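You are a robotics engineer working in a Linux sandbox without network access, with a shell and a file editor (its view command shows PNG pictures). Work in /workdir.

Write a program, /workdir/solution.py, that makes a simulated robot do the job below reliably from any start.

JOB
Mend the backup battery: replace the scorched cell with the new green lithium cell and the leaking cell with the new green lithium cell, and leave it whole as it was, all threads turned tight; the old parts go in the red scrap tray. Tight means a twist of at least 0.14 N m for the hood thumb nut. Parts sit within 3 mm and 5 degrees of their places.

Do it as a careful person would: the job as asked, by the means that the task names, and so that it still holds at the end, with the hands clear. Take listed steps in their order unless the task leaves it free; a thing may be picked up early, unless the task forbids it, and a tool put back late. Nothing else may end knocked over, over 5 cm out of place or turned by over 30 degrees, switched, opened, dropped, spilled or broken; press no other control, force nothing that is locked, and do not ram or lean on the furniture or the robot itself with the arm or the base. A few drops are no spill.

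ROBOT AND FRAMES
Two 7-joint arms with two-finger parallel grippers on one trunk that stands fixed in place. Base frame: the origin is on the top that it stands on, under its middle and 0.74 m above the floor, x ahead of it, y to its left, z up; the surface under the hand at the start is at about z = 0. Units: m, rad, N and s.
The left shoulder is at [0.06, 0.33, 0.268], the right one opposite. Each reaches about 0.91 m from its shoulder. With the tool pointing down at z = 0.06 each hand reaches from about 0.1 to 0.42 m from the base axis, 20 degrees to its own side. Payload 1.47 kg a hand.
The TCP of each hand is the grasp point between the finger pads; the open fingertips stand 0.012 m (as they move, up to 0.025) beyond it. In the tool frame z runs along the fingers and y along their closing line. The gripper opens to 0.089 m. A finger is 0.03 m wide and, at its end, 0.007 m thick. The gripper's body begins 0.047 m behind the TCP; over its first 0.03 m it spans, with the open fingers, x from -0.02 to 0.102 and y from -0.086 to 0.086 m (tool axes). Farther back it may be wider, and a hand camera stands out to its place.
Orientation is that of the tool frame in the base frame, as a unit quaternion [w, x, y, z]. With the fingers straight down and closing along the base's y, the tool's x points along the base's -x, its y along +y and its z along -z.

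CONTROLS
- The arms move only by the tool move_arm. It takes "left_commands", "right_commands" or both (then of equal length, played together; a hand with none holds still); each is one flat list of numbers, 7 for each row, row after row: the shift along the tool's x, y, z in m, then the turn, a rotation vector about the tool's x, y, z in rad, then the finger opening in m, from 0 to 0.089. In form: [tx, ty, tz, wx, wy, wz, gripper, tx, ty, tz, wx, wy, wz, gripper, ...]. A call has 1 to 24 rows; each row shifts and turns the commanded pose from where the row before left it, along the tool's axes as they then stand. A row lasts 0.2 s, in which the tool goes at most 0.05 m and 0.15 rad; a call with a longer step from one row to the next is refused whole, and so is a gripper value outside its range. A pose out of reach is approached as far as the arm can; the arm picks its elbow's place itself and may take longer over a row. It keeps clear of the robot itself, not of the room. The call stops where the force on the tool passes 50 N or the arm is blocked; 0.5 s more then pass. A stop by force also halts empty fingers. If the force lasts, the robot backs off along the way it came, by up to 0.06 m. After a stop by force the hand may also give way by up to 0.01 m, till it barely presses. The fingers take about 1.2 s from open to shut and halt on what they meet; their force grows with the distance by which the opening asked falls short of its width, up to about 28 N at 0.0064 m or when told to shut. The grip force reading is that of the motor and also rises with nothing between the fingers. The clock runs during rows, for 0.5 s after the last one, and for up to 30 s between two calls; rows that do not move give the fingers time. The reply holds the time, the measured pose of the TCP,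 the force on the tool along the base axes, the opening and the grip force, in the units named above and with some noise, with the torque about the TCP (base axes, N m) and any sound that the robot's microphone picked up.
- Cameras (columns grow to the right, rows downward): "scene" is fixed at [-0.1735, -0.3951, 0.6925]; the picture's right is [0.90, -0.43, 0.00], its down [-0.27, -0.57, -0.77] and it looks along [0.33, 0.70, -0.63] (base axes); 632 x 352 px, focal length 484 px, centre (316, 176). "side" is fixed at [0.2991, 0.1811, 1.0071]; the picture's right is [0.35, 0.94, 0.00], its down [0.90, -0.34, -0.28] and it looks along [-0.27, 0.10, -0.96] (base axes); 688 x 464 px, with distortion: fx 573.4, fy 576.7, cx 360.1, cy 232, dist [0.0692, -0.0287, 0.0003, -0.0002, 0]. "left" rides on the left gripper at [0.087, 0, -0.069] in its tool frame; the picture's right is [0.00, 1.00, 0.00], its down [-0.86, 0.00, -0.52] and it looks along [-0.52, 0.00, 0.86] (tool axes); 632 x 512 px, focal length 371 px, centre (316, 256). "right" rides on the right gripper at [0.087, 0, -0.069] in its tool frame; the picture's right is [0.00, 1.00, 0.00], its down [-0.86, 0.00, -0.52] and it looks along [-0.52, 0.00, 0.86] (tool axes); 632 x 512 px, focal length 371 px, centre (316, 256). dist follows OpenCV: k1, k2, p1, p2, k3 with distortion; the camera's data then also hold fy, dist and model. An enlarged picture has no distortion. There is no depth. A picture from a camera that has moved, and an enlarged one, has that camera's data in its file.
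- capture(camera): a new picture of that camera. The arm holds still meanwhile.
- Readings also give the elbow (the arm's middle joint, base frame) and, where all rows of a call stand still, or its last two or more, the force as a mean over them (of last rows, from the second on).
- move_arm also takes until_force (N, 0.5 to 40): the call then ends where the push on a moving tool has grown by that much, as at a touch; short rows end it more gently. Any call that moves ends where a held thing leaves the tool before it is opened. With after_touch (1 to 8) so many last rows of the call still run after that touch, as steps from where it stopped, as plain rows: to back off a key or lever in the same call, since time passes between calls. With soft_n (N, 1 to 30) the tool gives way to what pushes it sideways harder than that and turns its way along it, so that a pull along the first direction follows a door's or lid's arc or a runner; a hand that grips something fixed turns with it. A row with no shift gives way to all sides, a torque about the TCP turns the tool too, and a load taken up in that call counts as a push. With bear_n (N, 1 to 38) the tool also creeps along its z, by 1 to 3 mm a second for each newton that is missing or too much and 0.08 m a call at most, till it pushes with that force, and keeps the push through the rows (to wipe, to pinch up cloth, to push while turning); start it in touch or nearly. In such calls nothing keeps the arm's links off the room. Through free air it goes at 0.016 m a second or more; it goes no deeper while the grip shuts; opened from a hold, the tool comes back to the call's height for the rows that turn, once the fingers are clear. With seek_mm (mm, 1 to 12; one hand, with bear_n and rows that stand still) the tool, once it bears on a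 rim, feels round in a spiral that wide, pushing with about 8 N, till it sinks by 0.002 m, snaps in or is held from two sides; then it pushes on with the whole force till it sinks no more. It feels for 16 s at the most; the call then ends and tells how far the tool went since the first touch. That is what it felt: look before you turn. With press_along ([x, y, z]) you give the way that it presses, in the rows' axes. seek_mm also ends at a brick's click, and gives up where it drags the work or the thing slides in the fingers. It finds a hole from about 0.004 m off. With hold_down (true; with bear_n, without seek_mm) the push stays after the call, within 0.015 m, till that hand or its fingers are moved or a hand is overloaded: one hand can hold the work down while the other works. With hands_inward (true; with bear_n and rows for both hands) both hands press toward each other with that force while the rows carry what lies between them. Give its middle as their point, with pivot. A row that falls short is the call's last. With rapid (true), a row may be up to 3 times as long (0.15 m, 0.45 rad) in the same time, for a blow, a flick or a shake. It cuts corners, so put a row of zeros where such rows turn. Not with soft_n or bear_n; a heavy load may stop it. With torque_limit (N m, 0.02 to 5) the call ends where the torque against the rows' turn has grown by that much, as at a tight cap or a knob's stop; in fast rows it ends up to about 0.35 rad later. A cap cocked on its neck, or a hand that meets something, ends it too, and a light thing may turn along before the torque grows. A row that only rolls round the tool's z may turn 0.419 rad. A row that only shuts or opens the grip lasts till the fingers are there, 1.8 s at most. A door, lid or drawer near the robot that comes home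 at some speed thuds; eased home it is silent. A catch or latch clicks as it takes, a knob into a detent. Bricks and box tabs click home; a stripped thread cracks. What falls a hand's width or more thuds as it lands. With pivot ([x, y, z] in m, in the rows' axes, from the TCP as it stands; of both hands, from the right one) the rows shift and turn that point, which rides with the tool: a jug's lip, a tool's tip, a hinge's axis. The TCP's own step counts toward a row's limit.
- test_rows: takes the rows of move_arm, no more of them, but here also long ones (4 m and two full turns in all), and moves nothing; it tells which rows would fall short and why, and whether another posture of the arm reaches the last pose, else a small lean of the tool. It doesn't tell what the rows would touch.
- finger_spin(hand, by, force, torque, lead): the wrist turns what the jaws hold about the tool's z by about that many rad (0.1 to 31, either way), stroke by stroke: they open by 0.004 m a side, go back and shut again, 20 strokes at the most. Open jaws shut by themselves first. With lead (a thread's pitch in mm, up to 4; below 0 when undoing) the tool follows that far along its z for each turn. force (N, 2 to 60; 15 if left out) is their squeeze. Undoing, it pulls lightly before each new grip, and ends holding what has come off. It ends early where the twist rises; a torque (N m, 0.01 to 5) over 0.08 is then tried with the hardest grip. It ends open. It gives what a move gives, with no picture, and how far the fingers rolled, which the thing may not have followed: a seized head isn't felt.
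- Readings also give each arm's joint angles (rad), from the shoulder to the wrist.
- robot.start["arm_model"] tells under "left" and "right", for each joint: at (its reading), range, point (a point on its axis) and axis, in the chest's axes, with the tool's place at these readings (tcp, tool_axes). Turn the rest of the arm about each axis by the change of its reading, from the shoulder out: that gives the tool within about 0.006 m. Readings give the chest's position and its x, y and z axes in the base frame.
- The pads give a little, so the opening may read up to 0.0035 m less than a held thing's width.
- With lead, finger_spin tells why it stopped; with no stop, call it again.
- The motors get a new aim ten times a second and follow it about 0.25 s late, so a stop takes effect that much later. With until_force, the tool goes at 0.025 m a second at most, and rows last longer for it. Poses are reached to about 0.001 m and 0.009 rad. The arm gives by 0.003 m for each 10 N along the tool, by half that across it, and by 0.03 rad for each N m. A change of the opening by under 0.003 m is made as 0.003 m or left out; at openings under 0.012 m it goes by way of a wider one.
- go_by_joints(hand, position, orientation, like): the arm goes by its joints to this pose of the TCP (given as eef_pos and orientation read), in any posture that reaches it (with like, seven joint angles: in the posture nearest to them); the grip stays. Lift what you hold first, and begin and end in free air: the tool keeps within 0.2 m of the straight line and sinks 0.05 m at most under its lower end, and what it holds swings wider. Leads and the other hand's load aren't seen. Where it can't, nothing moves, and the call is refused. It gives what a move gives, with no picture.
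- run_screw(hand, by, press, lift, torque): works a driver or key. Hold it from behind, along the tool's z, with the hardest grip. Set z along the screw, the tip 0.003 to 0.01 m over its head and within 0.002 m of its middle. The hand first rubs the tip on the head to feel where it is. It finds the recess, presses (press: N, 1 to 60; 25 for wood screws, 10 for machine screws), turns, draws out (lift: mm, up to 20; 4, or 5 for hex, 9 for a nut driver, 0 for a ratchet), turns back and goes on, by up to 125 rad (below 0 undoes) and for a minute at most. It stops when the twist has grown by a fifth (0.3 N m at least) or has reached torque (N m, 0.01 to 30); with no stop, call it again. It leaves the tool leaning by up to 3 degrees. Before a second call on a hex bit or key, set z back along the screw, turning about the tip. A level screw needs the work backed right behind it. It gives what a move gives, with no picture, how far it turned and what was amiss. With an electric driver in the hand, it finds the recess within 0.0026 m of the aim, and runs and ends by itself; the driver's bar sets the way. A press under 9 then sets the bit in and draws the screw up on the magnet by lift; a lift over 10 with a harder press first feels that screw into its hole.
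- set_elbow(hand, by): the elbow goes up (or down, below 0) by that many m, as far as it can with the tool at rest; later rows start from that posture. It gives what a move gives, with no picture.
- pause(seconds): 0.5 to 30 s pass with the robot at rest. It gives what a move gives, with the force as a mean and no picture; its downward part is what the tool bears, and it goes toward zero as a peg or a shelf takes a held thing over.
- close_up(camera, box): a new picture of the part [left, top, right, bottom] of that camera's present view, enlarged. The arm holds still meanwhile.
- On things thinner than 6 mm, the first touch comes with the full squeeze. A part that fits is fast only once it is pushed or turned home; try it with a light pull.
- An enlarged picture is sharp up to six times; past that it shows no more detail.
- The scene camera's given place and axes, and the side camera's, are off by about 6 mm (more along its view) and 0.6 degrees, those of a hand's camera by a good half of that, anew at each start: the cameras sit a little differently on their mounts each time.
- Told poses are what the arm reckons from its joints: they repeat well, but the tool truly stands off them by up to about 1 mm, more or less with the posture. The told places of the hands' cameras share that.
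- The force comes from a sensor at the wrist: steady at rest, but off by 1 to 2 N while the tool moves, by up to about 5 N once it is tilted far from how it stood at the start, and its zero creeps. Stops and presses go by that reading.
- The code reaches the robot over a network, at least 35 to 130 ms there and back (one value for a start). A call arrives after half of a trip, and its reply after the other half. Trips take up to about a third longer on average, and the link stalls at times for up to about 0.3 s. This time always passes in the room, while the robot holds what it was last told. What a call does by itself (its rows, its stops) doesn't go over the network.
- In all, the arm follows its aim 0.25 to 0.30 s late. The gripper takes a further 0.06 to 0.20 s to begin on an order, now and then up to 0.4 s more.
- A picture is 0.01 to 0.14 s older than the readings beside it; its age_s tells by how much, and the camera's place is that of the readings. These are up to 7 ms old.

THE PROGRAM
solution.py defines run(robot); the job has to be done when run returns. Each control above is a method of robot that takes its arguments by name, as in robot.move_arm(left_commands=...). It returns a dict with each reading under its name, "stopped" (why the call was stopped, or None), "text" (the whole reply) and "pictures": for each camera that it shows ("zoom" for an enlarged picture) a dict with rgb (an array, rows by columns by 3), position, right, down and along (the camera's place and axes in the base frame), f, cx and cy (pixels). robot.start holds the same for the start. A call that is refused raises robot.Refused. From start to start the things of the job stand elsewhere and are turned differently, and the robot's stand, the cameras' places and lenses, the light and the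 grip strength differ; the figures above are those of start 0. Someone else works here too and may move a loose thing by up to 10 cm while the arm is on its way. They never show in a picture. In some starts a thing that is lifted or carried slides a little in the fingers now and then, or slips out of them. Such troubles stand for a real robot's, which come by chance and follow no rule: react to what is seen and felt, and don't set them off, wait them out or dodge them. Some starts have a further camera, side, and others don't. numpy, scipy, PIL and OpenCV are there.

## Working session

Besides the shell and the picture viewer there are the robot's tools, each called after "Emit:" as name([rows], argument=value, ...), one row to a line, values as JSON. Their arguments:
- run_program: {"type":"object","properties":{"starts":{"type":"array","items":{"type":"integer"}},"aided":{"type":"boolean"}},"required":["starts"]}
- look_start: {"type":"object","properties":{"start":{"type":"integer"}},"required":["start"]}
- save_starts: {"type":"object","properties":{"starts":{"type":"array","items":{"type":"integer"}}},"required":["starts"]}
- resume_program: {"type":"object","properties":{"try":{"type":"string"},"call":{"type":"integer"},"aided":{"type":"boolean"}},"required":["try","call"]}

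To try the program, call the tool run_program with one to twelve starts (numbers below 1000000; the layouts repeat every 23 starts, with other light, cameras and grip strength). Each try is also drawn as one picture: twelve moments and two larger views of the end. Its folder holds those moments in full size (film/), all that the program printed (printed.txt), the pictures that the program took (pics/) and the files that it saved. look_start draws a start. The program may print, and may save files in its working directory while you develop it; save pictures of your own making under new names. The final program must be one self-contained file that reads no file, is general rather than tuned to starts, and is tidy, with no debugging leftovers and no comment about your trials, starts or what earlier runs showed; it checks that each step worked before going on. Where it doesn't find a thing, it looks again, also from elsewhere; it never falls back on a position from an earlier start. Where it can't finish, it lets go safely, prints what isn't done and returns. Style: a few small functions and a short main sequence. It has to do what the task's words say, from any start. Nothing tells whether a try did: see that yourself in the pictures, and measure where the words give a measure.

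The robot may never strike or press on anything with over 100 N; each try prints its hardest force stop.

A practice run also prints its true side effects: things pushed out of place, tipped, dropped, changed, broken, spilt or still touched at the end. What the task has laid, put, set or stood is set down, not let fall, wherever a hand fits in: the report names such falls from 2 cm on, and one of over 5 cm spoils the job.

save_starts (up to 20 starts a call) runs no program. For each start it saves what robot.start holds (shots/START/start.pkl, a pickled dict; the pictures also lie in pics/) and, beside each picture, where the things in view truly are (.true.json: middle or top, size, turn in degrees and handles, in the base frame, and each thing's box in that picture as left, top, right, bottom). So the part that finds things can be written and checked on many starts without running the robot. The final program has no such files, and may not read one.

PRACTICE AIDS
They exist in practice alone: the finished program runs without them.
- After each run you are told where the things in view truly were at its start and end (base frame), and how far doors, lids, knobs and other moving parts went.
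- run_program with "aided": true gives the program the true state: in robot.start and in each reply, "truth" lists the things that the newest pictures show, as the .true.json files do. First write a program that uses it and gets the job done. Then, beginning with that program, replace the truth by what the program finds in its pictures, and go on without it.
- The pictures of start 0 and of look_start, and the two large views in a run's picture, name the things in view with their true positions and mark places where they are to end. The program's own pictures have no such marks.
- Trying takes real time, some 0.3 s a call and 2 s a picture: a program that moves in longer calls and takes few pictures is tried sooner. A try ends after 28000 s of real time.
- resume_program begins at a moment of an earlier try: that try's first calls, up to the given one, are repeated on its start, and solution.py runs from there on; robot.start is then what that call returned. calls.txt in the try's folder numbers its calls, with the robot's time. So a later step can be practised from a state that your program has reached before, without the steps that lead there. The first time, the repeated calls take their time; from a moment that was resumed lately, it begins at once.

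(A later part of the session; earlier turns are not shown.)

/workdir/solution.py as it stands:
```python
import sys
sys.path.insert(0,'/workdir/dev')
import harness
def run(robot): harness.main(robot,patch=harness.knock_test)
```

```bash
cd /workdir && cat src/d_work.py
```

```text
SURVEY = [(0.25, 0.52, -70), (0.30, 0.28, -90), (0.28, 0.05, -110), (0.30, -0.15, -180), (0.40, 0.02, -180),
          (0.45, 0.26, -180), (0.36, 0.50, -180), (0.29, 0.36, -260), (0.28, 0.12, -270), (0.26, -0.12, -270)]
PAD, SPARE, EYE = 0.014, 0.016, np.array([0.087, 0, -0.069])
# Grips of a small part that lies: the hand's yaw against its top end, the tilt, the distance from that end and an offset.
RAISING_GRIPS = {"cell": [(0, -0.96, 0.025, 0), (np.pi, 0.44, 0.025, 0), (0, -0.84, 0.015, 0), (np.pi, 0.44, 0.013, 0)],
                 "nut": [(0, -0.96, 0.0045, 0), (np.pi, 0.44, 0.0045, -0.008)],
                 "terminal": [(0, -0.96, 0.007, 0), (0, -0.7, 0.007, 0), (np.pi, 0.44, 0.007, -0.004)]}


def lying_grasp(part, pose, yaw, tilt, along, offset, roll=0.0):
    tool = tool_pose(apply(pose, np.array([0, 0, -along])), np.arctan2(pose[1, 2], pose[0, 2]) + yaw, tilt)
    return part.tool_at(pose, inv(tool @ shift(offset, 0, -PAD)) @ pose @ turn(z=roll))


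def lying_grasps(part, pose):
    """Grasps from which a small part can be stood up; then those that only bring it to a better place."""
    def strain(tool):
        off_middle, too_near = radius(tool[:3, 3], part.middle(pose)[:2]), max(0, 0.22 - radius(wrist(tool)))
        return tool[2, 2] + 5 * (off_middle + too_near) + 0.03 * awkwardness(tool) + abs(tool[2, 1])

    alongs, offsets = (np.arange(0.002, 0.065, 0.0075), [0]) if part.cell else ([0.0045], (0, 0.006, -0.006, 0.012, -0.012))
    sides = itertools.product((0, np.pi), (0, 0.13, -0.13, 0.28, -0.28, 0.44, -0.5), alongs, offsets, (0, 0.18, -0.18))
    ends = itertools.product((np.pi / 2, -np.pi / 2), (0, 0.14, -0.14, 0.28, -0.28, 0.44, -0.6, -0.8, -0.96),
                             [-part.centre[2]], (0, 0.01, -0.01))
    raising, sides, ends = ([lying_grasp(part, pose, *grip) for grip in grips]
                            for grips in (RAISING_GRIPS[part.shape], sides, ends))
    return raising + sorted(sides, key=strain) + sorted(ends, key=strain)


def grasps(part, pose):
    """Tool poses that hold the part at that pose, the plainest first."""
    if part.small and abs(pose[2, 2]) < 0.97:
        return lying_grasps(part, pose)
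    top, edge = pose @ shift(z=part.hold), 0.02 if part.kind == "battery" else 0.006
    ways = [(0, 0), (0, 1), (0, -1), (0.26, 0), (0.52, 0), (0.52, 1), (-0.52, -1), (-0.26, 0), (0.13, 0), (-0.13, 0)]
    if part.kind == "nut":
        ways += [*itertools.product((0, 0.13, -0.13), (2, -2)), (0.26, 2), (-0.26, -2), (0.52, 2)]
    if pose[2, 2] < 0:
        ways, top = [(-0.96, 0), (0.44, -1.3)] * part.small + ways, pose @ shift(z=max(part.low[2], -0.012)) @ turn(x=np.pi)
    groups = [spins(top, 24 if part.round and not (part.cell and part.mounted) else 2)]
    if part.kind == "board" and pose[2, 2] > 0:
        groups += [spins(top @ other, 2) for other in (shift(z=0.002) @ turn(z=np.pi / 2), shift(STUD), shift(-STUD))]
    elif part.long:
        groups += [spins(top @ shift(along), 2) for along in (0.035, -0.035, 0.07, -0.07)]
    corner = 0.012 * (part.kind == "board" and pose[2, 2] > 0)
    holds = [tool_pose((0, 0, corner * abs(tilt)), 0, tilt) @ shift(off * edge, 0, -PAD) for tilt, off in ways]
    return [part.tool_at(pose, inv(tool) @ pose) for frames in groups for hold in holds
            for tool in sorted((frame @ hold for frame in frames), key=awkwardness)]


class Worker:
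    """The left arm with its camera, at work on the bench."""

    def __init__(self, robot):
        self.robot, self.arm, self.right, self.bench = robot, Arm(robot, "left"), Arm(robot, "right"), Bench()
        self.held = self.grip = self.wood = self.free_force = None
        self.margin, self.beyond_reach = 0.004, []

    def load(self):
        return apply(self.grip, self.held.body) if self.held else np.zeros((0, 3))

    def hand(self):
        """Points on the hand, with the room that it needs to let go."""
        return hand_points(self.held.span(self.grip) + SPARE if self.held else self.arm.opening)

    def lack(self, poses):
        """How much higher the hand and its load have to be to pass at each of these poses; tall things are passed closely."""
        points = np.vstack([self.hand(), self.load()])
        wide, close = (self.bench.overlap(points, poses, margin, self.held) for margin in (0.024, 0.008))
        return np.maximum(0, np.where(wide < Room.TALL, wide, close) + 0.012)

    def has_room(self, poses, part, margin):
        """Whether the hand fits at each of these poses, where the fingers may be round that part."""
        return (awkwardness(poses) < MOST_ROLL) & (self.bench.overlap(self.hand(), poses, margin, part) <= 0)

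    def grazes_column(self, poses):
        """Whether the load would come too near the arm's column; the arm keeps only its hand clear of it."""
        load = self.load()
        gaps = [radius(apply(pose, load)).min(initial=1) for pose in (self.arm.aim, *poses)]
        return min(gaps) < min(0.068 if self.held is self.bench.battery else 0.085, gaps[0] - 0.003)

    def path(self, goal, part=None):
        """A clear way to the goal, or None; a load is carried as low as can be."""
        failed = any(abs(goal - pose).max() < 0.02 for pose in self.beyond_reach)
        if failed or not self.has_room(goal[None], part or self.held, self.margin)[0]:
            return None
        low, high = sorted((self.arm.aim[2, 3], goal[2, 3]))
        for height in (low, high) if self.held and high - low > 0.02 else (high,):
            level = route(self.arm.aim, goal, height)[:-1]
            poses = [shift(z=lift) @ pose for lift, pose in zip(maximum_filter1d(self.lack(level), 3), level)] + [goal]
            if max(pose[2, 3] for pose in poses) < 0.45 and not self.grazes_column(poses) and self.arm.reaches(poses):
                return poses
        return None

    def check_hold(self):
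        if self.arm.read("gripper_width") < 0.006:
            raise Trouble(f"the {self.held.kind} has left the fingers")

    def follow(self, poses, pace=None, **limits):
        stop = self.arm.move(poses, pace or (0.02 if self.held else 0.045), **limits)
        if self.held:
            self.bench.update(self.held, self.arm.pose() @ self.grip)
            self.check_hold()
        if stop == "out of reach":
            self.beyond_reach.append(poses[-1])
        if stop:
            raise Trouble(f"the arm stopped: {stop.split(';')[0]}")
        if len(poses) > 1:
            self.arm.straighten()

    def rise(self, height):
        """Goes straight up, or a little outward if the arm's column is in the way."""
        goal = shift(z=height) @ self.arm.aim
        blocked = radius(goal[:3, 3]) < 0.16 and not self.arm.reaches([goal])
        self.follow([outward(goal, 0.3 * height * blocked)], pace=0.01, until_force=12)

    def approach(self, goal, part=None):
        poses = self.path(goal, part)
        if poses is None:
            raise Trouble("there is no clear way down")
        self.follow(poses[:-1])

    def descend(self, goal, part=None):
        self.approach(goal, part)
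        if radius(goal[:3, 3]) < 0.195 and goal[2, 3] < 0.1 and goal[2, 2] < -0.99:
            self.arm.swing_aside()
        self.follow([goal], pace=0.01, until_force=4)
        self.free_force = self.arm.felt()
        note("   arrived", to_step(inv(goal) @ self.arm.pose()) * 1000)

    def picture(self, *hidden):
        fingers = finger_boxes(self.arm.read("gripper_width"))
        hidden = [apply(self.arm.pose(), points) for points in [*fingers, *hidden] if len(points)]
        return self.robot.capture(camera="left")["pictures"]["left"], hidden

    def view(self, *hidden):
        picture, hidden = self.picture(*hidden)
        return View(picture, self.wood, hidden)

    def views_from(self, spots, count):
        views = []
        for spot in spots:
            poses = self.path(spot) if len(views) < count else None
            if poses:
                self.follow(poses)
                views.append(self.view(self.load()))
        return views

    def hidden(self, part, spot):
        """The share of a part that the fingers and their load would hide from the camera there."""
        rays = [points - EYE for points in (apply(inv(spot) @ part.pose, self.bench.marks(part)[:, :3]),
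                                            np.vstack([*finger_boxes(self.arm.read("gripper_width")), self.load()]))]
        sights, blocked = (ray / norm(ray, axis=1, keepdims=True) for ray in rays)
        return np.mean((sights @ blocked.T).max(1) > np.cos(0.035))

    def locate(self, part, goal):
        """Looks at a part from two low places beside the goal and refines its pose."""
        asides = (0.09, 0.13, 0.06) if self.held and not self.held.small else (0.05, 0.1, 0.01)
        level = [goal @ shift(y=side * aside) for aside in asides for side in (1, -1)]
        if part.fallen():
            level = sorted(spins(tool_pose(part.middle(part.pose) + (0, 0, 0.02), 0), 5), key=awkwardness)[:4] + level
        spots = [(shift(z=lift + more) @ spot, lift + more + 0.045 * (i // 2)) for more in (0, 0.06)
                 for i, (spot, lift) in enumerate(zip(level, np.maximum(0.04, self.lack(level))))]
        spots.sort(key=lambda spot: spot[1] + 0.25 * self.hidden(part, spot[0]))
        views = self.views_from([spot for spot, _ in spots], 2 + (len(level) > 6))
        self.bench.check(part, views)
        return views

    def survey(self):
        """Looks over the whole bench; the first time it also calibrates the camera."""
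        self.arm.unfold()
        self.arm.fingers(WIDE)
        pictures = []
        for x, y, yaw in SURVEY + rng.uniform(-1, 1, (len(SURVEY), 3)) * (0.015, 0.015, 10):
            poses = route(self.arm.aim, tool_pose((x, y, HIGH), np.radians(yaw)), max(HIGH, self.arm.aim[2, 3]))
            if self.arm.reaches(poses):
                self.follow(poses)
                pictures.append(self.picture())
        self.wood = wood_colour(pictures)
        views = [View(picture, self.wood, hidden) for picture, hidden in pictures]
        if not View.calibrated:
            self.bench.take_stock(views, [self.bench.battery])
            nuts = sorted((nut.pose[:3, 3] for nut in self.bench.nuts), key=radius, reverse=True)
            views += self.views_from([tool_pose((*nut[:2], z), bearing(nut) - roll * np.pi / 2) for nut in nuts
                                      for z, roll in ((0.22, 3), (0.22, 2), (0.22, 1), (0.14, 1), (0.14, 2), (0.14, 3))], 6)
            self.bench.update(self.bench.battery, calibrate(views, nuts))
            self.bench.check(self.bench.battery, views[-3:])
        self.bench.take_stock(views, self.bench.parts)

    def choose(self, part, wanted=lambda tool: True):
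        """The first grasp of a part that is in reach, with the fingers set for it, narrowly if need be; or None."""
        if part.pose is None:
            raise Trouble(f"the {part.kind} is not to be seen")
        for (spare, self.margin), tool in itertools.product(((SPARE, 0.004), (SPARE / 2, 0.0)), grasps(part, part.pose)):
            self.arm.opening = part.span(inv(tool) @ part.pose) + spare
            if wanted(tool) and self.path(tool, part):
                self.arm.fingers(self.arm.opening)
                return tool
        return None

    def shut_on(self, part):
        if not -0.004 < self.arm.fingers(0.0) - part.span(inv(self.arm.aim) @ part.pose) < 0.002:
            part.lost = True
            raise Trouble(f"the fingers missed the {part.kind}")

    def take(self, part):
        """Shuts the fingers, which centres the part between them, and lifts it clear."""
        self.shut_on(part)
        self.held, self.grip = part, inv(self.arm.pose()) @ part.pose
        if abs(self.grip[1, 2]) < 0.7:
            askew, step = np.arctan2(-self.grip[1, 0], self.grip[1, 1]), np.pi if part.round else np.pi / 2
            self.grip = self.grip @ turn(z=askew - step * round(askew / step))
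        self.grip[1, 3] -= part.middle(self.grip)[1]
        if part.mounted:
            self.draw_out()
        else:
            self.rise(0.012)

    def draw_out(self):
        """Lifts the held part off the battery, unless it proves to be fast there."""
        part, low = self.held, self.arm.aim
        part.mounted = False
        self.rise(0.012 + part.entry)
        if (self.free_force - self.arm.felt())[2] > 2.5:
            self.follow([low], pace=0.002)
            self.held, part.mounted = None, True
            raise Trouble(f"the {part.kind} is fast on the battery")

    def reach(self, part, tool):
        """Brings the open fingers round a part and looks whether it is still there."""
        self.descend(tool, part)
        view, sight = self.view(), np.linspace(apply(tool, EYE), part.pose[:3, 3], 30)
        quality = fit(self.bench.marks(part), [view], part.pose, part.spread(part.pose, 0.002, 0.001, 0.02))[1]
        note("   between", quality)
        in_view = part.mounted or not part.fallen() and self.bench.overlap(sight, [np.eye(4)], 0.004, part)[0] <= 0
        if quality < (0.28 if part.pose[2, 2] > 0.7 else 0.2) and in_view:
            raise Trouble(f"the {part.kind} is not between the fingers")
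        return view

    def pick(self, part, wanted=lambda tool: True):
        def grasp():
            tool = self.choose(part, wanted)
            if tool is None:
                raise OutOfReach(f"the {part.kind} is out of reach")
            return tool

        views = self.locate(part, grasp())
        views.append(self.reach(part, grasp()))
        if part.fallen() and part.small and not part.cell:
            axis = part.pose[:3, 2]
            self.bench.check(part, views)
            if axis @ part.pose[:3, 2] < 0:
                self.rise(0.04)
                self.reach(part, grasp())
        self.take(part)

    def check_grip(self):
        """Looks whether the held part has slid along or down in the fingers, and allows for it."""
        tool, views, marks = self.arm.pose(), [self.view()], self.bench.marks(self.held)
        axes = abs(self.grip[:3, :3]).T
        fits = [fit(marks, views, tool @ self.grip, np.r_[axes @ (along, 0.0008, down), axes @ (0, 0.01, 0.005)], 1500)
                for along, down in ((0.0015, 0.0015), (0.01 + self.held.high[0] / 2, 0.0015), (0.0015, 0.02))]
        pose, quality = max(fits, key=lambda found: found[1])
        note("   grip", self.held.kind, fits[0][1], quality, tool[:3, :3].T @ (pose - tool @ self.grip)[:3, 3] * 1000)
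        slid = quality > max(fits[0][1] + 0.05, 0.3)
        if slid:
            self.grip = inv(tool) @ pose
            note("   SLID")
        return slid

    def lower(self, z, force):
        """Goes straight down towards that height until a touch; returns how far above it the hand is."""
        self.arm.move([shift(z=z - 0.01 - self.arm.aim[2, 3]) @ self.arm.aim], pace=0.002, until_force=force)
        self.check_hold()
        note("   lower", True, (self.arm.pose()[2, 3] - z) * 1000)
        return self.arm.pose()[2, 3] - z

    def let_go(self, rise=0.04):
        part, self.held = self.held, None
        self.arm.fingers(part.span(self.grip) + SPARE)
        self.rise(rise)

    def put(self, goal, seated=False):
        """Lowers the held part to the goal, feeling its way into a seat, lets go and looks at it."""
        part, tool = self.held, self.held.tool_at(goal, self.grip)
        slack = 0.0045 if seated else 0.022 if part.lost else 0.009
        self.descend(shift(z=0.006 + part.entry if seated else 0.003 + slack) @ tool)
        short = self.lower(tool[2, 3], 4)
        for feel in (False, True, False, True):
            if seated and short > slack:
                if feel and self.check_grip():
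                    tool = part.tool_at(goal, self.grip)
                elif feel:
                    self.arm.send([np.zeros(6)] * 3, 1.0, bear_n=5, seek_mm=3, press_along=(-self.arm.aim[2, :3]).tolist())
                short = self.lower(tool[2, 3], 6)
        if short > slack:
            if seated:
                self.draw_out()
            raise Trouble(f"the {part.kind} does not go down")
        landed = goal.copy()
        landed[:2, 3] = (self.arm.pose() @ self.grip)[:2, 3]
        self.bench.update(part, landed)
        part.mounted = seated
        self.let_go()
        if seated:
            self.locate(part, tool)
        else:
            self.bench.check(part, [self.view()])

    def options(self, goals, grips, margin):
        """Goals for the held part that are in reach with each of these grips; of the later ones few are tried."""
        goals = np.reshape(goals, (-1, 4, 4))
        for grip in grips:
            goals = goals[self.has_room(self.held.tool_at(goals, grip), self.held, margin)]
        picks = {int(len(goals) ** power) - 1 for power in np.linspace(0, 1, 40)}
        return (goal for i, goal in enumerate(goals)
                if i in picks and all(self.path(self.held.tool_at(goal, grip)) for grip in grips))

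    def reachable(self, *choices, margin=0.004):
        """The first goal in reach, if need be from higher up. A choice holds goals, and grips that should follow."""
        for look_ahead in (True, True, False):
            for goals, *later in choices:
                for goal in self.options(goals, [self.grip, *later * look_ahead], margin):
                    return goal
            self.arm.unfold()
        raise Trouble(f"there is no place for the {self.held.kind}")

    def park(self, wanted=lambda goal: True):
        """Sets the held part down on a free spot: upright, or else so that it can be turned further next."""
        part = self.held
        self.check_grip()
        choices = [[list(filter(wanted, self.bench.free_poses(part, part.upright, self.grip)))]]
        for rest in [part.lying] * part.small + [part.flipped] * (not part.cell):
            for rest, way in itertools.product(spins(rest, 2), RAISING_GRIPS.get(part.shape, [])[:2] or [None]):
                later = inv(lying_grasp(part, rest, *way)) @ rest if way else self.grip
                goals = self.bench.free_poses(part, rest, self.grip)
                choices.append([[goal for goal in goals if radius(wrist(goal @ inv(later))) > 0.26], later])
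        goal = self.reachable(*choices, margin=0.012)
        self.approach(part.tool_at(goal, self.grip))
        self.check_grip()
        self.put(goal)
```

```bash
cd /workdir && cat src/e_job.py; cat dev/build.py
```

```text
def stroke(worker, nut):
    """The widest clear stroke round a nut, as the tool's pose at its start and the angle to turn."""
    point, step = nut.pose[:3, 3] + (0, 0, nut.hold + PAD), np.pi / 12
    poses = {k: tool_pose(point, bearing(point) - k * step) for k in range(3, 22)}
    clear = {k for k, pose in poses.items() if worker.bench.overlap(worker.hand(), [pose], 0.008, nut)[0] <= 0}
    spans = [range(low, low + count + 1) for count in (12, 10, 8, 6, 4)
             for low in sorted(clear, key=lambda low: abs(low + count / 2 - 12))]
    for span in filter(clear.issuperset, spans):
        way = worker.path(poses[span[0]], nut)
        if way and worker.arm.reaches(way + [poses[k] for k in span[2::2]]):
            return poses[span[0]], (len(span) - 1) * step
    raise Trouble("there is no room to turn the nut")


def reach_nut(worker, nut):
    """Brings the open fingers round a nut, at the start of a stroke; returns that pose and the stroke's angle."""
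    worker.arm.fingers(nut.width + SPARE)
    worker.locate(nut, stroke(worker, nut)[0])
    start, angle = stroke(worker, nut)
    worker.reach(nut, start)
    return start, angle


def wind_to(worker, nut, start, angle):
    """Opens the fingers and rolls them to that angle of the stroke, at the nut's present height."""
    arm = worker.arm
    arm.fingers(nut.width + 0.01)
    roll(worker, wrist_roll(start) + angle - wrist_roll(arm.aim))
    goal = start @ turn(z=angle)
    goal[2, 3] = nut.pose[2, 3] + nut.hold + PAD
    worker.follow([goal])


def roll(worker, angle, **limit):
    """Rolls the wrist; tells whether the torque limit ended it."""
    count = int(abs(angle) / 0.4) + 1
    stop = worker.arm.send([np.r_[np.zeros(5), angle / count]] * count, **limit)
    if stop and "torque grew" not in stop:
        raise Trouble(f"the wrist stopped: {stop}")
    return bool(stop)


def advance(nut, angle):
    """Follows the nut along its thread."""
    rise = np.clip(nut.seat[2, 3] - angle * PITCH / (2 * np.pi), NUT_TOP, NUT_TOP + THREAD) - nut.seat[2, 3]
    nut.seat, nut.pose = shift(z=rise) @ nut.seat, shift(z=rise) @ nut.pose


def unscrew(worker, nut):
    start, angle = reach_nut(worker, nut)
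    turns = (NUT_TOP + THREAD - nut.seat[2, 3]) / PITCH + 1.2
    for _ in range(int(turns * 2 * np.pi / angle) + 1):
        wind_to(worker, nut, start, angle)
        worker.shut_on(nut)
        roll(worker, -angle)
        advance(nut, -angle)
    wind_to(worker, nut, start, angle / 2)
    worker.take(nut)


def pull_tight(worker, nut, start, angle, wanted):
    """Turns the nut on in small steps; tells whether two in a row met the wanted twist."""
    wind_to(worker, nut, start, 0)
    empty, twists = worker.arm.felt()[5], [0, 0]
    worker.shut_on(nut)
    while min(twists[-2:]) < wanted and 0.075 * (len(twists) - 2) < min(angle, 1.5):
        roll(worker, 0.075)
        twists.append(worker.arm.read("ft_torque")[2] - empty)
    note("   twists", np.array(twists[2:]))
    return min(twists[-2:]) >= wanted


def tighten(worker, nut):
    start, angle = reach_nut(worker, nut)
    wanted, tight = 0.22, False
    for _ in range(int(10 * 2 * np.pi / angle)):
        wind_to(worker, nut, start, 0)
        worker.shut_on(nut)
        seated = roll(worker, angle, torque_limit=0.12)
        advance(nut, wrist_roll(worker.arm.aim) - wrist_roll(start))
        if seated:
            tight, wanted = pull_tight(worker, nut, start, angle, wanted), max(0.18, wanted - 0.01)
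        if tight:
            break
    worker.arm.fingers(nut.width + SPARE)
    worker.rise(0.04)
    if not tight:
        raise Trouble("the nut does not get tight")
    nut.seat[2, 3] = NUT_TOP
    worker.locate(nut, start)
    if not worker.bench.seated(nut):
        raise Trouble("the nut is not down")


def turn_over(worker):
    """Lets the right hand roll the held hood or board right side up, and takes it back by its top."""
    part, right = worker.held, worker.right
    goals = spins(shift(0.3, 0.27, 0.3) @ turn(z=np.pi / 2) @ part.flipped, 2)
    offer = max((goal @ inv(worker.grip) for goal in goals), key=lambda tool: tool[1, 0])
    worker.approach(offer)
    worker.follow([offer])
    worker.check_grip()
    part.pose, rest, joints = worker.arm.pose() @ worker.grip, right.aim, right.read("joint angles")
    middle = apply(part.pose, np.array([0, 0, -0.008 * (part.kind == "hood")]))
    end = tool_pose(middle - (0, part.high[0], 0), -np.pi / 2, -np.pi / 2)
    way = [end @ shift(z=-0.06), end, end @ turn(z=np.pi / 2), end @ turn(z=np.pi)]
    if not right.reaches(way):
        way[2] = end @ turn(z=-np.pi / 2)
    try:
        if not right.reaches(way) or right.move(way[:2], until_force=10) or right.fingers(0.0) < 0.03:
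            raise Trouble(f"the right hand cannot take the {part.kind}")
        worker.let_go(0.07)
        right.move(way[2:])
        rolled = right.pose() @ inv(end) @ part.pose
        part.pose = fit(part.marks, [worker.view()], rolled, (0.008, 0.005, 0.008, 0.2, 0.1, 0.1), 2000)[0]
        note("   rolled", to_step(inv(rolled) @ part.pose) * 1000)
        worker.arm.fingers(part.width + SPARE)
        worker.follow([max(grasps(part, part.pose)[:2], key=lambda tool: tool[1, 0])], until_force=5)
        worker.shut_on(part)
    finally:
        right.fingers(WIDE)
        right.move([right.aim @ shift(z=-0.08)])
        right.take_posture(rest, joints)
    worker.take(part)


def ways_out(worker, part):
    """Level steps over free bench that bring a part to where the hand has room for it, the roomiest first."""
    body, heights, tools = apply(part.pose, part.body), worker.bench.heights(part, 0.004), np.array(grasps(part, part.pose)[::5])
    steps = np.vstack([circle(length, count=16 if part.small else 4)[:, :3] for length in (0.025, 0.05, 0.08)])
    steps = apply(turn(z=yaw_of(part.pose)), steps)
    swept = body + np.linspace(0 * steps, steps, 6)[:, :, None]
    blocked = (heights[worker.bench.room.cells(swept)] > body[:, 2].min() + 0.004).sum(2)
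    steps = steps[blocked.max(0) <= blocked[0] + 0.005 * len(body)]
    worker.arm.opening = part.width + SPARE
    room = np.array([worker.has_room(shift(*step) @ tools, part, 0.004).mean() * rng.uniform(0.8, 1) for step in steps])
    return [steps[i] for i in np.argsort(-room) if room[i] > 0 and body[:, 2].max() < 0.045]


def fingertip_ways(part, step):
    """Tool poses along a push from behind the part, or along a roll under the fingertips; and which of the two it is."""
    middle, ahead = part.middle(part.pose), step / norm(step)
    behind = ahead * (((apply(part.pose, part.body) - middle) @ ahead).min() - 0.02)
    lines = [(np.linspace(behind, behind + step + 0.012 * ahead, 5), False)]
    if part.round and abs(part.pose[2, 2]) < 0.3 and abs(part.pose[:3, 2] @ ahead) < 0.4:
        lines.append((np.linspace(0, 0.04 * ahead, 5) + (0, 0, 0.008 + part.width / 2), True))
    yaws = np.arctan2(step[1], step[0]) + np.arange(8) * np.pi / 4
    for (line, rolls), tilt, yaw in itertools.product(lines, (0, 0.28, -0.28, 0.5, -0.5, -0.9), yaws):
        yield np.array([tool_pose(middle + place, yaw, tilt) @ shift(z=-finger_reach(0)) for place in line]), rolls


def nudge(worker, part):
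    """Gets a low part out of a tight spot with the shut fingertips."""
    arm, steps = worker.arm, ways_out(worker, part)
    worker.rise(0.03)
    arm.fingers(0.0)
    for way, rolls in (found for step in steps for found in fingertip_ways(part, step)):
        path = worker.has_room(way, part, 0.002).all() and worker.path(way[0], part)
        if path and arm.reaches(path + [shift(z=-0.012 * rolls) @ way[0], way[-1]]):
            worker.descend(way[0], part)
            press = {"bear_n": 4, "press_along": (-arm.aim[2, :3]).tolist()} if rolls else {"until_force": 3}
            arm.send([np.zeros(6)] * 6 * rolls, 1.0, **press)
            arm.move([way[-1] @ inv(way[0]) @ arm.aim], 0.004, 1.0, **press)
            worker.rise(0.04)
            part.lose()
            return worker.survey()
    raise OutOfReach(f"the {part.kind} is out of reach")


def set_aside(worker, part):
    try:
        worker.pick(part)
    except OutOfReach:
        return nudge(worker, part)
    if part.long and worker.grip[2, 2] > 0:
        turn_over(worker)
    worker.park()
    if part.pose[2, 2] > 0.999 and worker.arm.twisted():
        worker.arm.unfold()


def stand_ready(worker, part):
    """Sees to it that a loose part stands upright where the hand can take it from straight above."""
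    def plain(tool):
        upright = tool[2, 2] < -0.999 and part.pose[2, 2] > 0.999
        return upright and worker.margin > 0 and radius(tool[:3, 3], part.pose[:2, 3]) < 0.008

    for _ in range(10):
        if part.mounted or worker.choose(part, plain) is not None:
            return
        set_aside(worker, part)
    raise OutOfReach(f"the {part.kind} cannot be stood up")


def stand_up_spares(worker):
    """Prepares the new cells while the bench is still empty, as far as they are in reach."""
    for cell in sorted(worker.bench.spares, key=lambda cell: worker.choose(cell) is None) * 2:
        with contextlib.suppress(OutOfReach):
            stand_ready(worker, cell)


def next_spare(bench):
    """The new cell to go in next: one that stands ready, if there is one."""
    return min((cell for cell in bench.spares if cell.seat is None), key=lambda cell: cell.pose is None or cell.pose[2, 2] < 0.7)


def take_off(worker, part):
    if part.kind == "nut" and part.mounted:
        make_room(worker)
        unscrew(worker, part)
        worker.park()
    else:
        set_aside(worker, part)
    stand_ready(worker, part)


def mount(worker, part):
    battery = worker.bench.battery
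    if part.mounted:
        worker.locate(part, grasps(part, part.pose)[0])
        if part.kind == "nut" or worker.bench.seated(part):
            return
    stand_ready(worker, part)
    worker.pick(part, lambda tool: part.pose[2, 2] > 0.999
                and (part.round or worker.path(battery.pose @ part.seat @ inv(part.pose) @ tool, battery)))
    goals = spins(battery.pose @ part.seat, {"nut": 12, "new cell": 2}.get(part.kind, 1))
    goal = worker.reachable([sorted(goals, key=lambda goal: awkwardness(goal @ inv(worker.grip)))])
    seat = inv(battery.pose) @ goal
    worker.locate(battery, goal @ inv(worker.grip))
    if worker.check_grip() and part.round:
        raise Trouble(f"the {part.kind} has slid in the fingers")
    worker.put(battery.pose @ seat, seated=True)
    if not worker.bench.seated(part):
        raise Trouble(f"the {part.kind} is not in its seat")


def scrap(worker, cell):
    bench, tray = worker.bench, worker.bench.tray

    def scrapped():
        return cell.pose is not None and tray.covers(cell.middle(cell.pose) * (1, 1, 0.3))

    def place():
        heights = bench.heights(cell, 0.016)
        spots = apply(tray.pose, np.array([(0, 0.025, 0), (0, -0.025, 0), (0.02, 0, 0), (-0.02, 0, 0)]))
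        goals = [goal for spot in sorted(spots, key=radius) if heights[bench.room.cells(spot)] < 0.01
                 for goal in spins(shift(*spot[:2], 0.004) @ cell.upright, 12)]
        return worker.reachable([sorted(goals, key=lambda goal: awkwardness(goal @ inv(worker.grip)) // 0.6)])

    if tray.pose is None:
        raise Trouble("the tray is not to be seen")
    if not scrapped():
        stand_ready(worker, cell)
        worker.pick(cell)
        worker.locate(tray, place() @ inv(worker.grip))
        worker.check_grip()
        worker.put(place())
        bench.check(cell, worker.locate(tray, worker.arm.aim))
    if not scrapped():
        raise Trouble("the old cell is not in the tray")


def find_bad_cells(worker):
    """The scorched and the leaking cell: their rings are black and rust-coloured instead of white."""
    battery, cells = worker.bench.battery, worker.bench.cells
    worker.arm.fingers(WIDE)
    frames = sorted(spins(battery.pose, 2), key=awkwardness)
    spots = [frame @ tool_pose((0.02, y, z), 0) for z in (0.18, 0.24) for frame in frames for y in (0.03, -0.03)]
    views = worker.views_from(spots, 2)
    worker.bench.check(battery, views)
    rings = [np.vstack([view.sample(apply(cell.pose, circle(0.0054)[:, :3])) for view in views]) for cell in cells]
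    if max(np.isnan(ring).mean() for ring in rings) > 0.6:
        raise Trouble("not all cells are in view")
    red, yellow, light = np.nanmedian(rings, 1).T
    note("rings", red + yellow, light, np.isnan(rings).mean((1, 2)))
    rusty = red + yellow > 0.7
    order = [i for i in np.argsort(light) if not rusty[i]]
    if len(order) != 3 or light[order[1]] - light[order[0]] < 0.5:
        raise Trouble("the bad cells cannot be told from the good ones")
    return cells[order[0]], cells[rusty.argmax()]


def make_room(worker):
    """Moves the whole battery a little if it stands too near the robot or a tall thing for the hand to turn the nuts."""
    def spare_room(pose):
        return leeway[bench.room.cells(apply(pose, np.array([(-STUD, 0, 0), (STUD, 0, 0)])))].min()

    bench, battery = worker.bench, worker.bench.battery
    low = np.uint8((bench.room.heights < 0.16) | (Room.GRID[..., 0] < 0.2))
    to_tall = cv2.distanceTransform(low, cv2.DIST_L2, 5) * Room.STEP
    leeway = np.minimum.reduce([radius(Room.GRID) - 0.17, radius(Room.GRID, MAST) - 0.125, to_tall - 0.1])
    if all(nut.mounted for nut in bench.nuts) and spare_room(battery.pose) < 0:
        worker.pick(battery)
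        if bench.home is None:
            bench.home = battery.pose @ shift(z=-battery.pose[2, 3])
        worker.park(lambda goal: spare_room(goal) > 0.015 and goal[:3, 0] @ bench.home[:3, 0] > 0.85)


def put_back(worker):
    battery, home = worker.bench.battery, worker.bench.home
    if home is not None and norm(battery.pose[:2, 3] - home[:2, 3]) > 0.015:
        worker.pick(battery, lambda tool: worker.path(home @ inv(battery.pose) @ tool, battery))
        worker.approach(home @ inv(worker.grip))
        worker.check_grip()
        worker.put(home)


def stand_back(worker, part, home):
    """Stands a thing that is tipped or pushed away back at or near its place."""
    def at_home():
        step = to_step(inv(home) @ part.pose)
        return norm(step[:3]) < 0.042 and norm(step[3:5]) < 0.3 and abs(step[5]) < 0.45

    if part.pose is None:
        raise Trouble(f"the {part.kind} is not to be seen")
    if not at_home():
        stand_ready(worker, part)
    if not at_home():
        steps = np.vstack([circle(length, count=12)[:, :3] for length in (0.01, 0.022, 0.034)])
        goals = [home @ shift(*step) @ turn(z=angle) for step in steps for angle in (0, 0.3, -0.3)]
        goals = [goal for goal in goals if worker.bench.fits(part, goal)]
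        worker.pick(part, lambda tool: worker.has_room(np.array(goals) @ inv(part.pose) @ tool, part, 0.004).any())
        worker.check_grip()
        worker.put(worker.reachable([goals]))
        worker.locate(part, worker.arm.aim)
    if not at_home():
        raise Trouble(f"the {part.kind} is not in its place")


def tidy_up(worker):
    """If a part has fallen, sees to the light terminal that it may have struck; then puts the battery back."""
    bench, terminal, home = worker.bench, worker.bench.terminal, worker.bench.terminal.pose
    if home is not None and any(part.lost for part in bench.parts):
        terminal.lost = True
        bench.parts.append(terminal)
        attempt(worker, Worker.survey)
        attempt(worker, stand_back, terminal, home)
    attempt(worker, put_back)


def free_hand(worker):
    """Sets down what the hand still holds, and lifts the open fingers clear."""
    if worker.held and worker.arm.fingers(0.0) > 0.006:
        worker.bench.room.stamp(apply(worker.arm.pose(), worker.load()) * (1, 1, 0.5), worker.bench.room.heights)
        worker.rise(0.035)
        worker.park()
    else:
        if worker.held:
            worker.held.lose()
        worker.held = None
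        if worker.arm.opening == 0:
            worker.arm.fingers(min(WIDE, worker.arm.read("gripper_width") + SPARE))
        worker.rise(0.04)


def attempt(worker, step, *things):
    """Does a step; after a mishap it takes stock and tries again."""
    what = " ".join([step.__name__.replace("_", " "), *(thing.kind for thing in things if isinstance(thing, Part))])
    for count in range(8):
        note("=====", what, count, tag=what)
        try:
            if count:
                free_hand(worker)
                worker.survey()
            return step(worker, *things)
        except Exception as trouble:
            print(f"{what}: {trouble}")
            if worker.held and count:
                worker.held.lost = True
            note("TROUBLE", trouble, "" if isinstance(trouble, Trouble) else __import__("traceback").format_exc())
    raise Trouble(what)


def clear_right_arm(worker):
    """Takes the right hand to the side, with the elbow set upright first so that it does not swing out."""
    right = worker.right
    right.move([shift(z=0.36 - right.aim[2, 3]) @ right.aim])
    right.take_posture(right.aim, [0.7, 0.1, 0, 1.7, 0, 1.4, -2.3])
    if right.move([tool_pose((0.36, -0.2, 0.36), -0.6), tool_pose((0.32, -0.42, 0.36), -1.57)]):
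        raise Trouble("clear the right arm")


def mend(worker):
    bench = worker.bench
    clear_right_arm(worker)
    attempt(worker, Worker.survey)
    bench.find(bench.terminal, bench.first_views, (), 0.33)
    attempt(worker, stand_up_spares)
    for part in (*bench.nuts, bench.hood, bench.board):
        attempt(worker, take_off, part)
    for old in attempt(worker, find_bad_cells):
        attempt(worker, scrap, old)
        new = next_spare(bench)
        new.seat, old.seat = old.seat, None
        attempt(worker, mount, new)
    for part in (bench.board, bench.hood):
        attempt(worker, mount, part)
    for nut in bench.nuts:
        attempt(worker, mount, nut)
        attempt(worker, tighten, nut)
    tidy_up(worker)


def run(robot):
    worker = Worker(robot)
    try:
        mend(worker)
        print("The battery is mended.")
    except Trouble as trouble:
        print(f"Not done: '{trouble}' and the steps after it.")
            free_hand(worker)
        if worker.held:
            worker.arm.move([shift(z=-0.3) @ worker.arm.aim], pace=0.005, until_force=4)
            worker.arm.fingers(worker.held.span(worker.grip) + SPARE)
    worker.arm.move([shift(z=HIGH - worker.arm.aim[2, 3]) @ worker.arm.aim])
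import glob,re,ast
src=open('/workdir/dev/header.txt').read()+''.join(open(f).read() for f in sorted(glob.glob('/workdir/src/*.py')))
src=''.join(l for l in src.splitlines(True) if not re.match(r'\s*note\(',l))
ast.parse(src); assert 'note(' not in src
open('/workdir/solution.py','w').write(src)
print(len(src.splitlines()),'lines; longest',max(map(len,src.splitlines())))
```

```bash
cd /workdir && for r in runs/072_*; do echo $r $(grep -c . $r/printed.txt) $(grep -i KNOCK $r/printed.txt | head -2); done; cat dev/header.txt; cat dev/stub.sh; python3 dev/build.py; awk 'length>130{print FILENAME": "FNR": "length}' solution.py; python3 -m pyflakes solution.py 2>&1 | head
```

```text
runs/072_start751 3
runs/072_start753 1
runs/072_start754 1
runs/072_start757 1
runs/072_start758 1
runs/072_start759 1
runs/072_start762 1
runs/072_start768 1
"""Mends the backup battery with the left arm and its camera.

The bench is mapped and the parts are found by fitting their outlines and colours to the pictures.
The nuts, the hood and the board come off, the two bad cells go to the tray, the new ones go in,
and all is put together again. Each step checks its result; after a mishap the bench is looked over anew.
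"""
#!/bin/bash
# usage: stub.sh ["extra python keyword args"]
cat > /workdir/solution.py <<F
import sys
sys.path.insert(0,'/workdir/dev')
import harness
def run(robot): harness.main(robot,$1)
F
1538 lines; longest 129
python3.13: No module named pyflakes
```

```bash
cd /workdir && cp solution.py /tmp/solution_073.py && rm -rf /tmp/src_073 && cp -r src /tmp/src_073 && cat dev/harness.py | head -120; ls runs/072_start754
```

```text
import time, pickle, numpy as np, builtins, os, glob, traceback, sys, shutil
_log=open('log.txt','w')
def log(*a): builtins.print(*a,file=_log,flush=True)
def fmt(x):
    if isinstance(x,(float,np.floating)): return '%.3f'%x
    if isinstance(x,np.ndarray): return '['+' '.join(('%.4f' if np.max(np.abs(x))<0.7 else '%.2f')%v for v in x.ravel())+']'
    return str(x)
STATE={'tag':'','worker':None,'proxy':None}
def note(*a,tag=None):
    if tag: STATE['tag']=tag; a=(*a,'@%d'%STATE['proxy'].n)
    log(*[fmt(x) for x in a])
class Done(BaseException): pass
class Proxy:
    def __init__(s,robot,n=0):
        s.r=robot; s.start=robot.start; s.Refused=robot.Refused; s.n=n; s.t0=time.time(); s.last=robot.start; s.tests=0; s.why=''
        os.makedirs('data',exist_ok=True)
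    def __getattr__(s,name):
        f=getattr(s.r,name)
        def g(**k):
            s.n+=1
            try: r=f(**k)
            except s.Refused as e:
                log('#%d'%s.n,name,'REFUSED',e); raise
            if name=='test_rows':
                if 'every row' not in r['text']: s.tests+=1; s.why=r['text'][:160].replace('\n',' ')
                return r
            if s.tests: log('   (%d tests failed; last: %s)'%(s.tests,s.why)); s.tests=0
            if name in('capture','close_up'):
                import cv2
                w=STATE['worker']; pic=dict(list(r['pictures'].values())[0]); pic['png']=cv2.imencode('.png',pic.pop('rgb'))[1]
                st=dict(wood=w.wood,mount=STATE['View'].mount,held=w.held and w.bench.parts.index(w.held),grip=w.grip,parts=[(p.kind,p.pose,p.mounted,p.seat) for p in w.bench.parts]) if w else {}
                pickle.dump(dict(pic=pic,truth=r.get('truth'),tag=STATE['tag'],state=st,reply={a:b for a,b in s.last.items() if a not in('pictures','truth','text','arm_model')}),open('data/%04d.pkl'%s.n,'wb'))
                log('#%d'%s.n,name)
            else:
                h='right' if ('right_commands' in k or k.get('hand')=='right') else 'left'
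                s.last=r
                known=('time_s','left_','right_','chest','stopped')
                extra=[l[:150] for l in r['text'].split('\n') if l and not l.startswith(known) and 'joints allow' not in l and 'head pan' not in l and name!='set_elbow']
                kk={a:b for a,b in k.items() if 'commands' not in a and a not in('like','orientation','hand','press_along')}
                n=len(k.get(h+'_commands',[]))//7
                log('#%d'%s.n,'%.0f/%.0f'%(r['time_s'],time.time()-s.t0),name[:4],h[0],n,kk or '','p',r[h+'_eef_pos'],'F',r[h+'_contact_force'],'Tz',r[h+'_ft_torque'][2],'w',r[h+'_gripper_width'],'J',[round(j,1) for j in r[h+'_joint angles']],('STOP '+r['stopped'][:70]) if r['stopped'] else '',*extra)
            return r
        return g
def main(robot,patch=None,resume=None,stop=999,drop=None,lose=None,scramble=None,slips=None):
    """resume=(run dir name, call number): skips the attempts before that call."""
    src='\n'.join(open(f).read() for f in sorted(glob.glob('/workdir/src/*.py')))
    open('source.py','w').write(src); STATE['stop']=stop.get(which(robot),999) if isinstance(stop,dict) else stop; STATE['drop']=drop
    G={'note':note,'__name__':'job'}; exec(compile(src,'source.py','exec'),G)
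    init=G['Worker'].__init__
    def grab(self,r): init(self,r); STATE['worker']=self
    G['Worker'].__init__=grab; STATE['View']=G['View']
    p=Proxy(robot,resume[1] if resume else 0); STATE['proxy']=p
    att=G['attempt']; count=[0]
    if scramble and not resume:
        import scramble as S
        try: S.scramble(G,p,which(robot),note,log,scramble)
        except Exception: log(traceback.format_exc()); print('SCRAMBLE FAILED'); return
    if resume: G['clear_right_arm']=lambda w:None
    def attempt(worker,step,*things):
        b=worker.bench; i=count[0]; count[0]+=1
        if resume:
            f='/workdir/runs/%s/data/after_%02d.pk'%(resume[0],i)
            if os.path.exists(f) and pickle.load(open(f,'rb'))['n']<=resume[1] and not (i>3 and step.__name__=='survey'):
                shutil.copy(f,'data/'); return restore(G,worker,f)
        if i>=STATE.get('stop',999): raise Done()
        if resume and lose and not STATE.get('lost'):
            STATE['lost']=1; q=things[0]; q.mounted=False; q.lose(); worker.survey()
        res=att(worker,step,*things); import resource; log('rss',resource.getrusage(resource.RUSAGE_SELF).ru_maxrss//1024,'cpu %.0f'%time.process_time())
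        pickle.dump(dict(n=p.n,res=[b.parts.index(q) for q in res] if isinstance(res,(list,tuple)) else (res and b.parts.index(res)),home=b.home,parts=[dict(vars(q)) for q in b.parts],heights=b.room and b.room.heights,wood=worker.wood,mount=G['View'].mount,aim=worker.arm.aim,opening=worker.arm.opening),open('data/after_%02d.pk'%i,'wb'))
        return res
    G['attempt']=attempt
    STATE["n"]=which(robot)
    if patch: patch(G)
    if slips: slipping(G,which(robot),slips)
    if drop: inject(G,list(drop.get(which(robot),[])) if isinstance(drop,dict) else list(drop))
    try: G['run'](p)
    except Done: log('DONE')
    except Exception:
        log(traceback.format_exc()); raise
def restore(G,worker,file):
    s=pickle.load(open(file,'rb')); b=worker.bench
    for q,d in zip(b.parts,s['parts']): q.pose,q.mounted,q.seat,q.lost=d['pose'],d['mounted'],d['seat'],d['lost']
    b.home=s.get('home'); b.room=G['Room']([]); b.room.heights=s['heights']; worker.arm.aim=worker.arm.pose(); worker.wood=s['wood']; G['View'].mount=s['mount']; G['View'].calibrated=True; worker.arm.opening=s['opening']
    if b.first_views is None:
        from load import shots
        run=file.split('/')[3]; run=STATE.get('first',run)
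        b.first_views=[G['View'](d['pic'],s['wood']) for d in shots(run,0,40)][:10]
    return [b.parts[i] for i in s['res']] if isinstance(s['res'],list) else (s['res'] and b.parts[s['res']])

def inject(G,plan):
    """plan: (kind, mode, value): at the next park of that kind, drop it with a tilt, or lay it upside down."""
    park=G['Worker'].park; shift,turn=G['shift'],G['turn']
    def hooked(w,*a):
        if plan and w.held.kind==plan[0][0]:
            kind,mode,val=plan.pop(0); part=w.held; note('INJECT',kind,mode,val)
            if mode=='flip':
                f=part.flipped; part.flipped=part.upright
                try: G['turn_over'](w)
                finally: part.flipped=f
                park(w); part.lose(); raise G['Trouble']('injected flip')
            if mode=='beside':
                B=w.bench.battery.pose; d,h,tilt=val; up=shift(z=0.02)@w.arm.aim; off=min((B[:3,1]*d,-B[:3,1]*d),key=lambda o:G['radius'](B[:3,3]+o))
                if d<0: off=-off
                g=shift(*off)@up; g[2,3]=max(g[2,3],0.15); g2=g.copy(); g2[2,3]=h
                w.follow([up,g,g2@turn(y=tilt)]); w.arm.fingers(part.width+0.012); w.arm.felt(); w.arm.move([g]); w.arm.fingers(0.0); w.check_hold()
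            goal=w.reachable([w.bench.free_poses(part,part.upright,w.grip)],margin=0.012)@G['inv'](w.grip)
            tilt,height,dx,dy=val
            w.approach(goal); w.follow([shift(dx,dy,height+0.08)@goal,shift(dx,dy,height)@goal@turn(y=tilt)])
            w.arm.fingers(0.06); w.arm.felt(); w.arm.fingers(0.0); w.check_hold()
        return park(w,*a)
    G['Worker'].park=hooked

def which(robot):
    import re
    m=re.search(r'start(\d+)',os.getcwd()); log('cwd',os.getcwd())
    return int(m.group(1)) if m else -1

def slipping(G,n,plan):
    """plan: kinds to drop, each once, at a random point of a random carry."""
    R=np.random.default_rng(n+11); plan=list(plan.get(n,plan.get(None)) if isinstance(plan,dict) else plan); send=G['Arm'].send
calls.txt
data
film
film.png
log.txt
pics
printed.txt
solution.py
source.py
```

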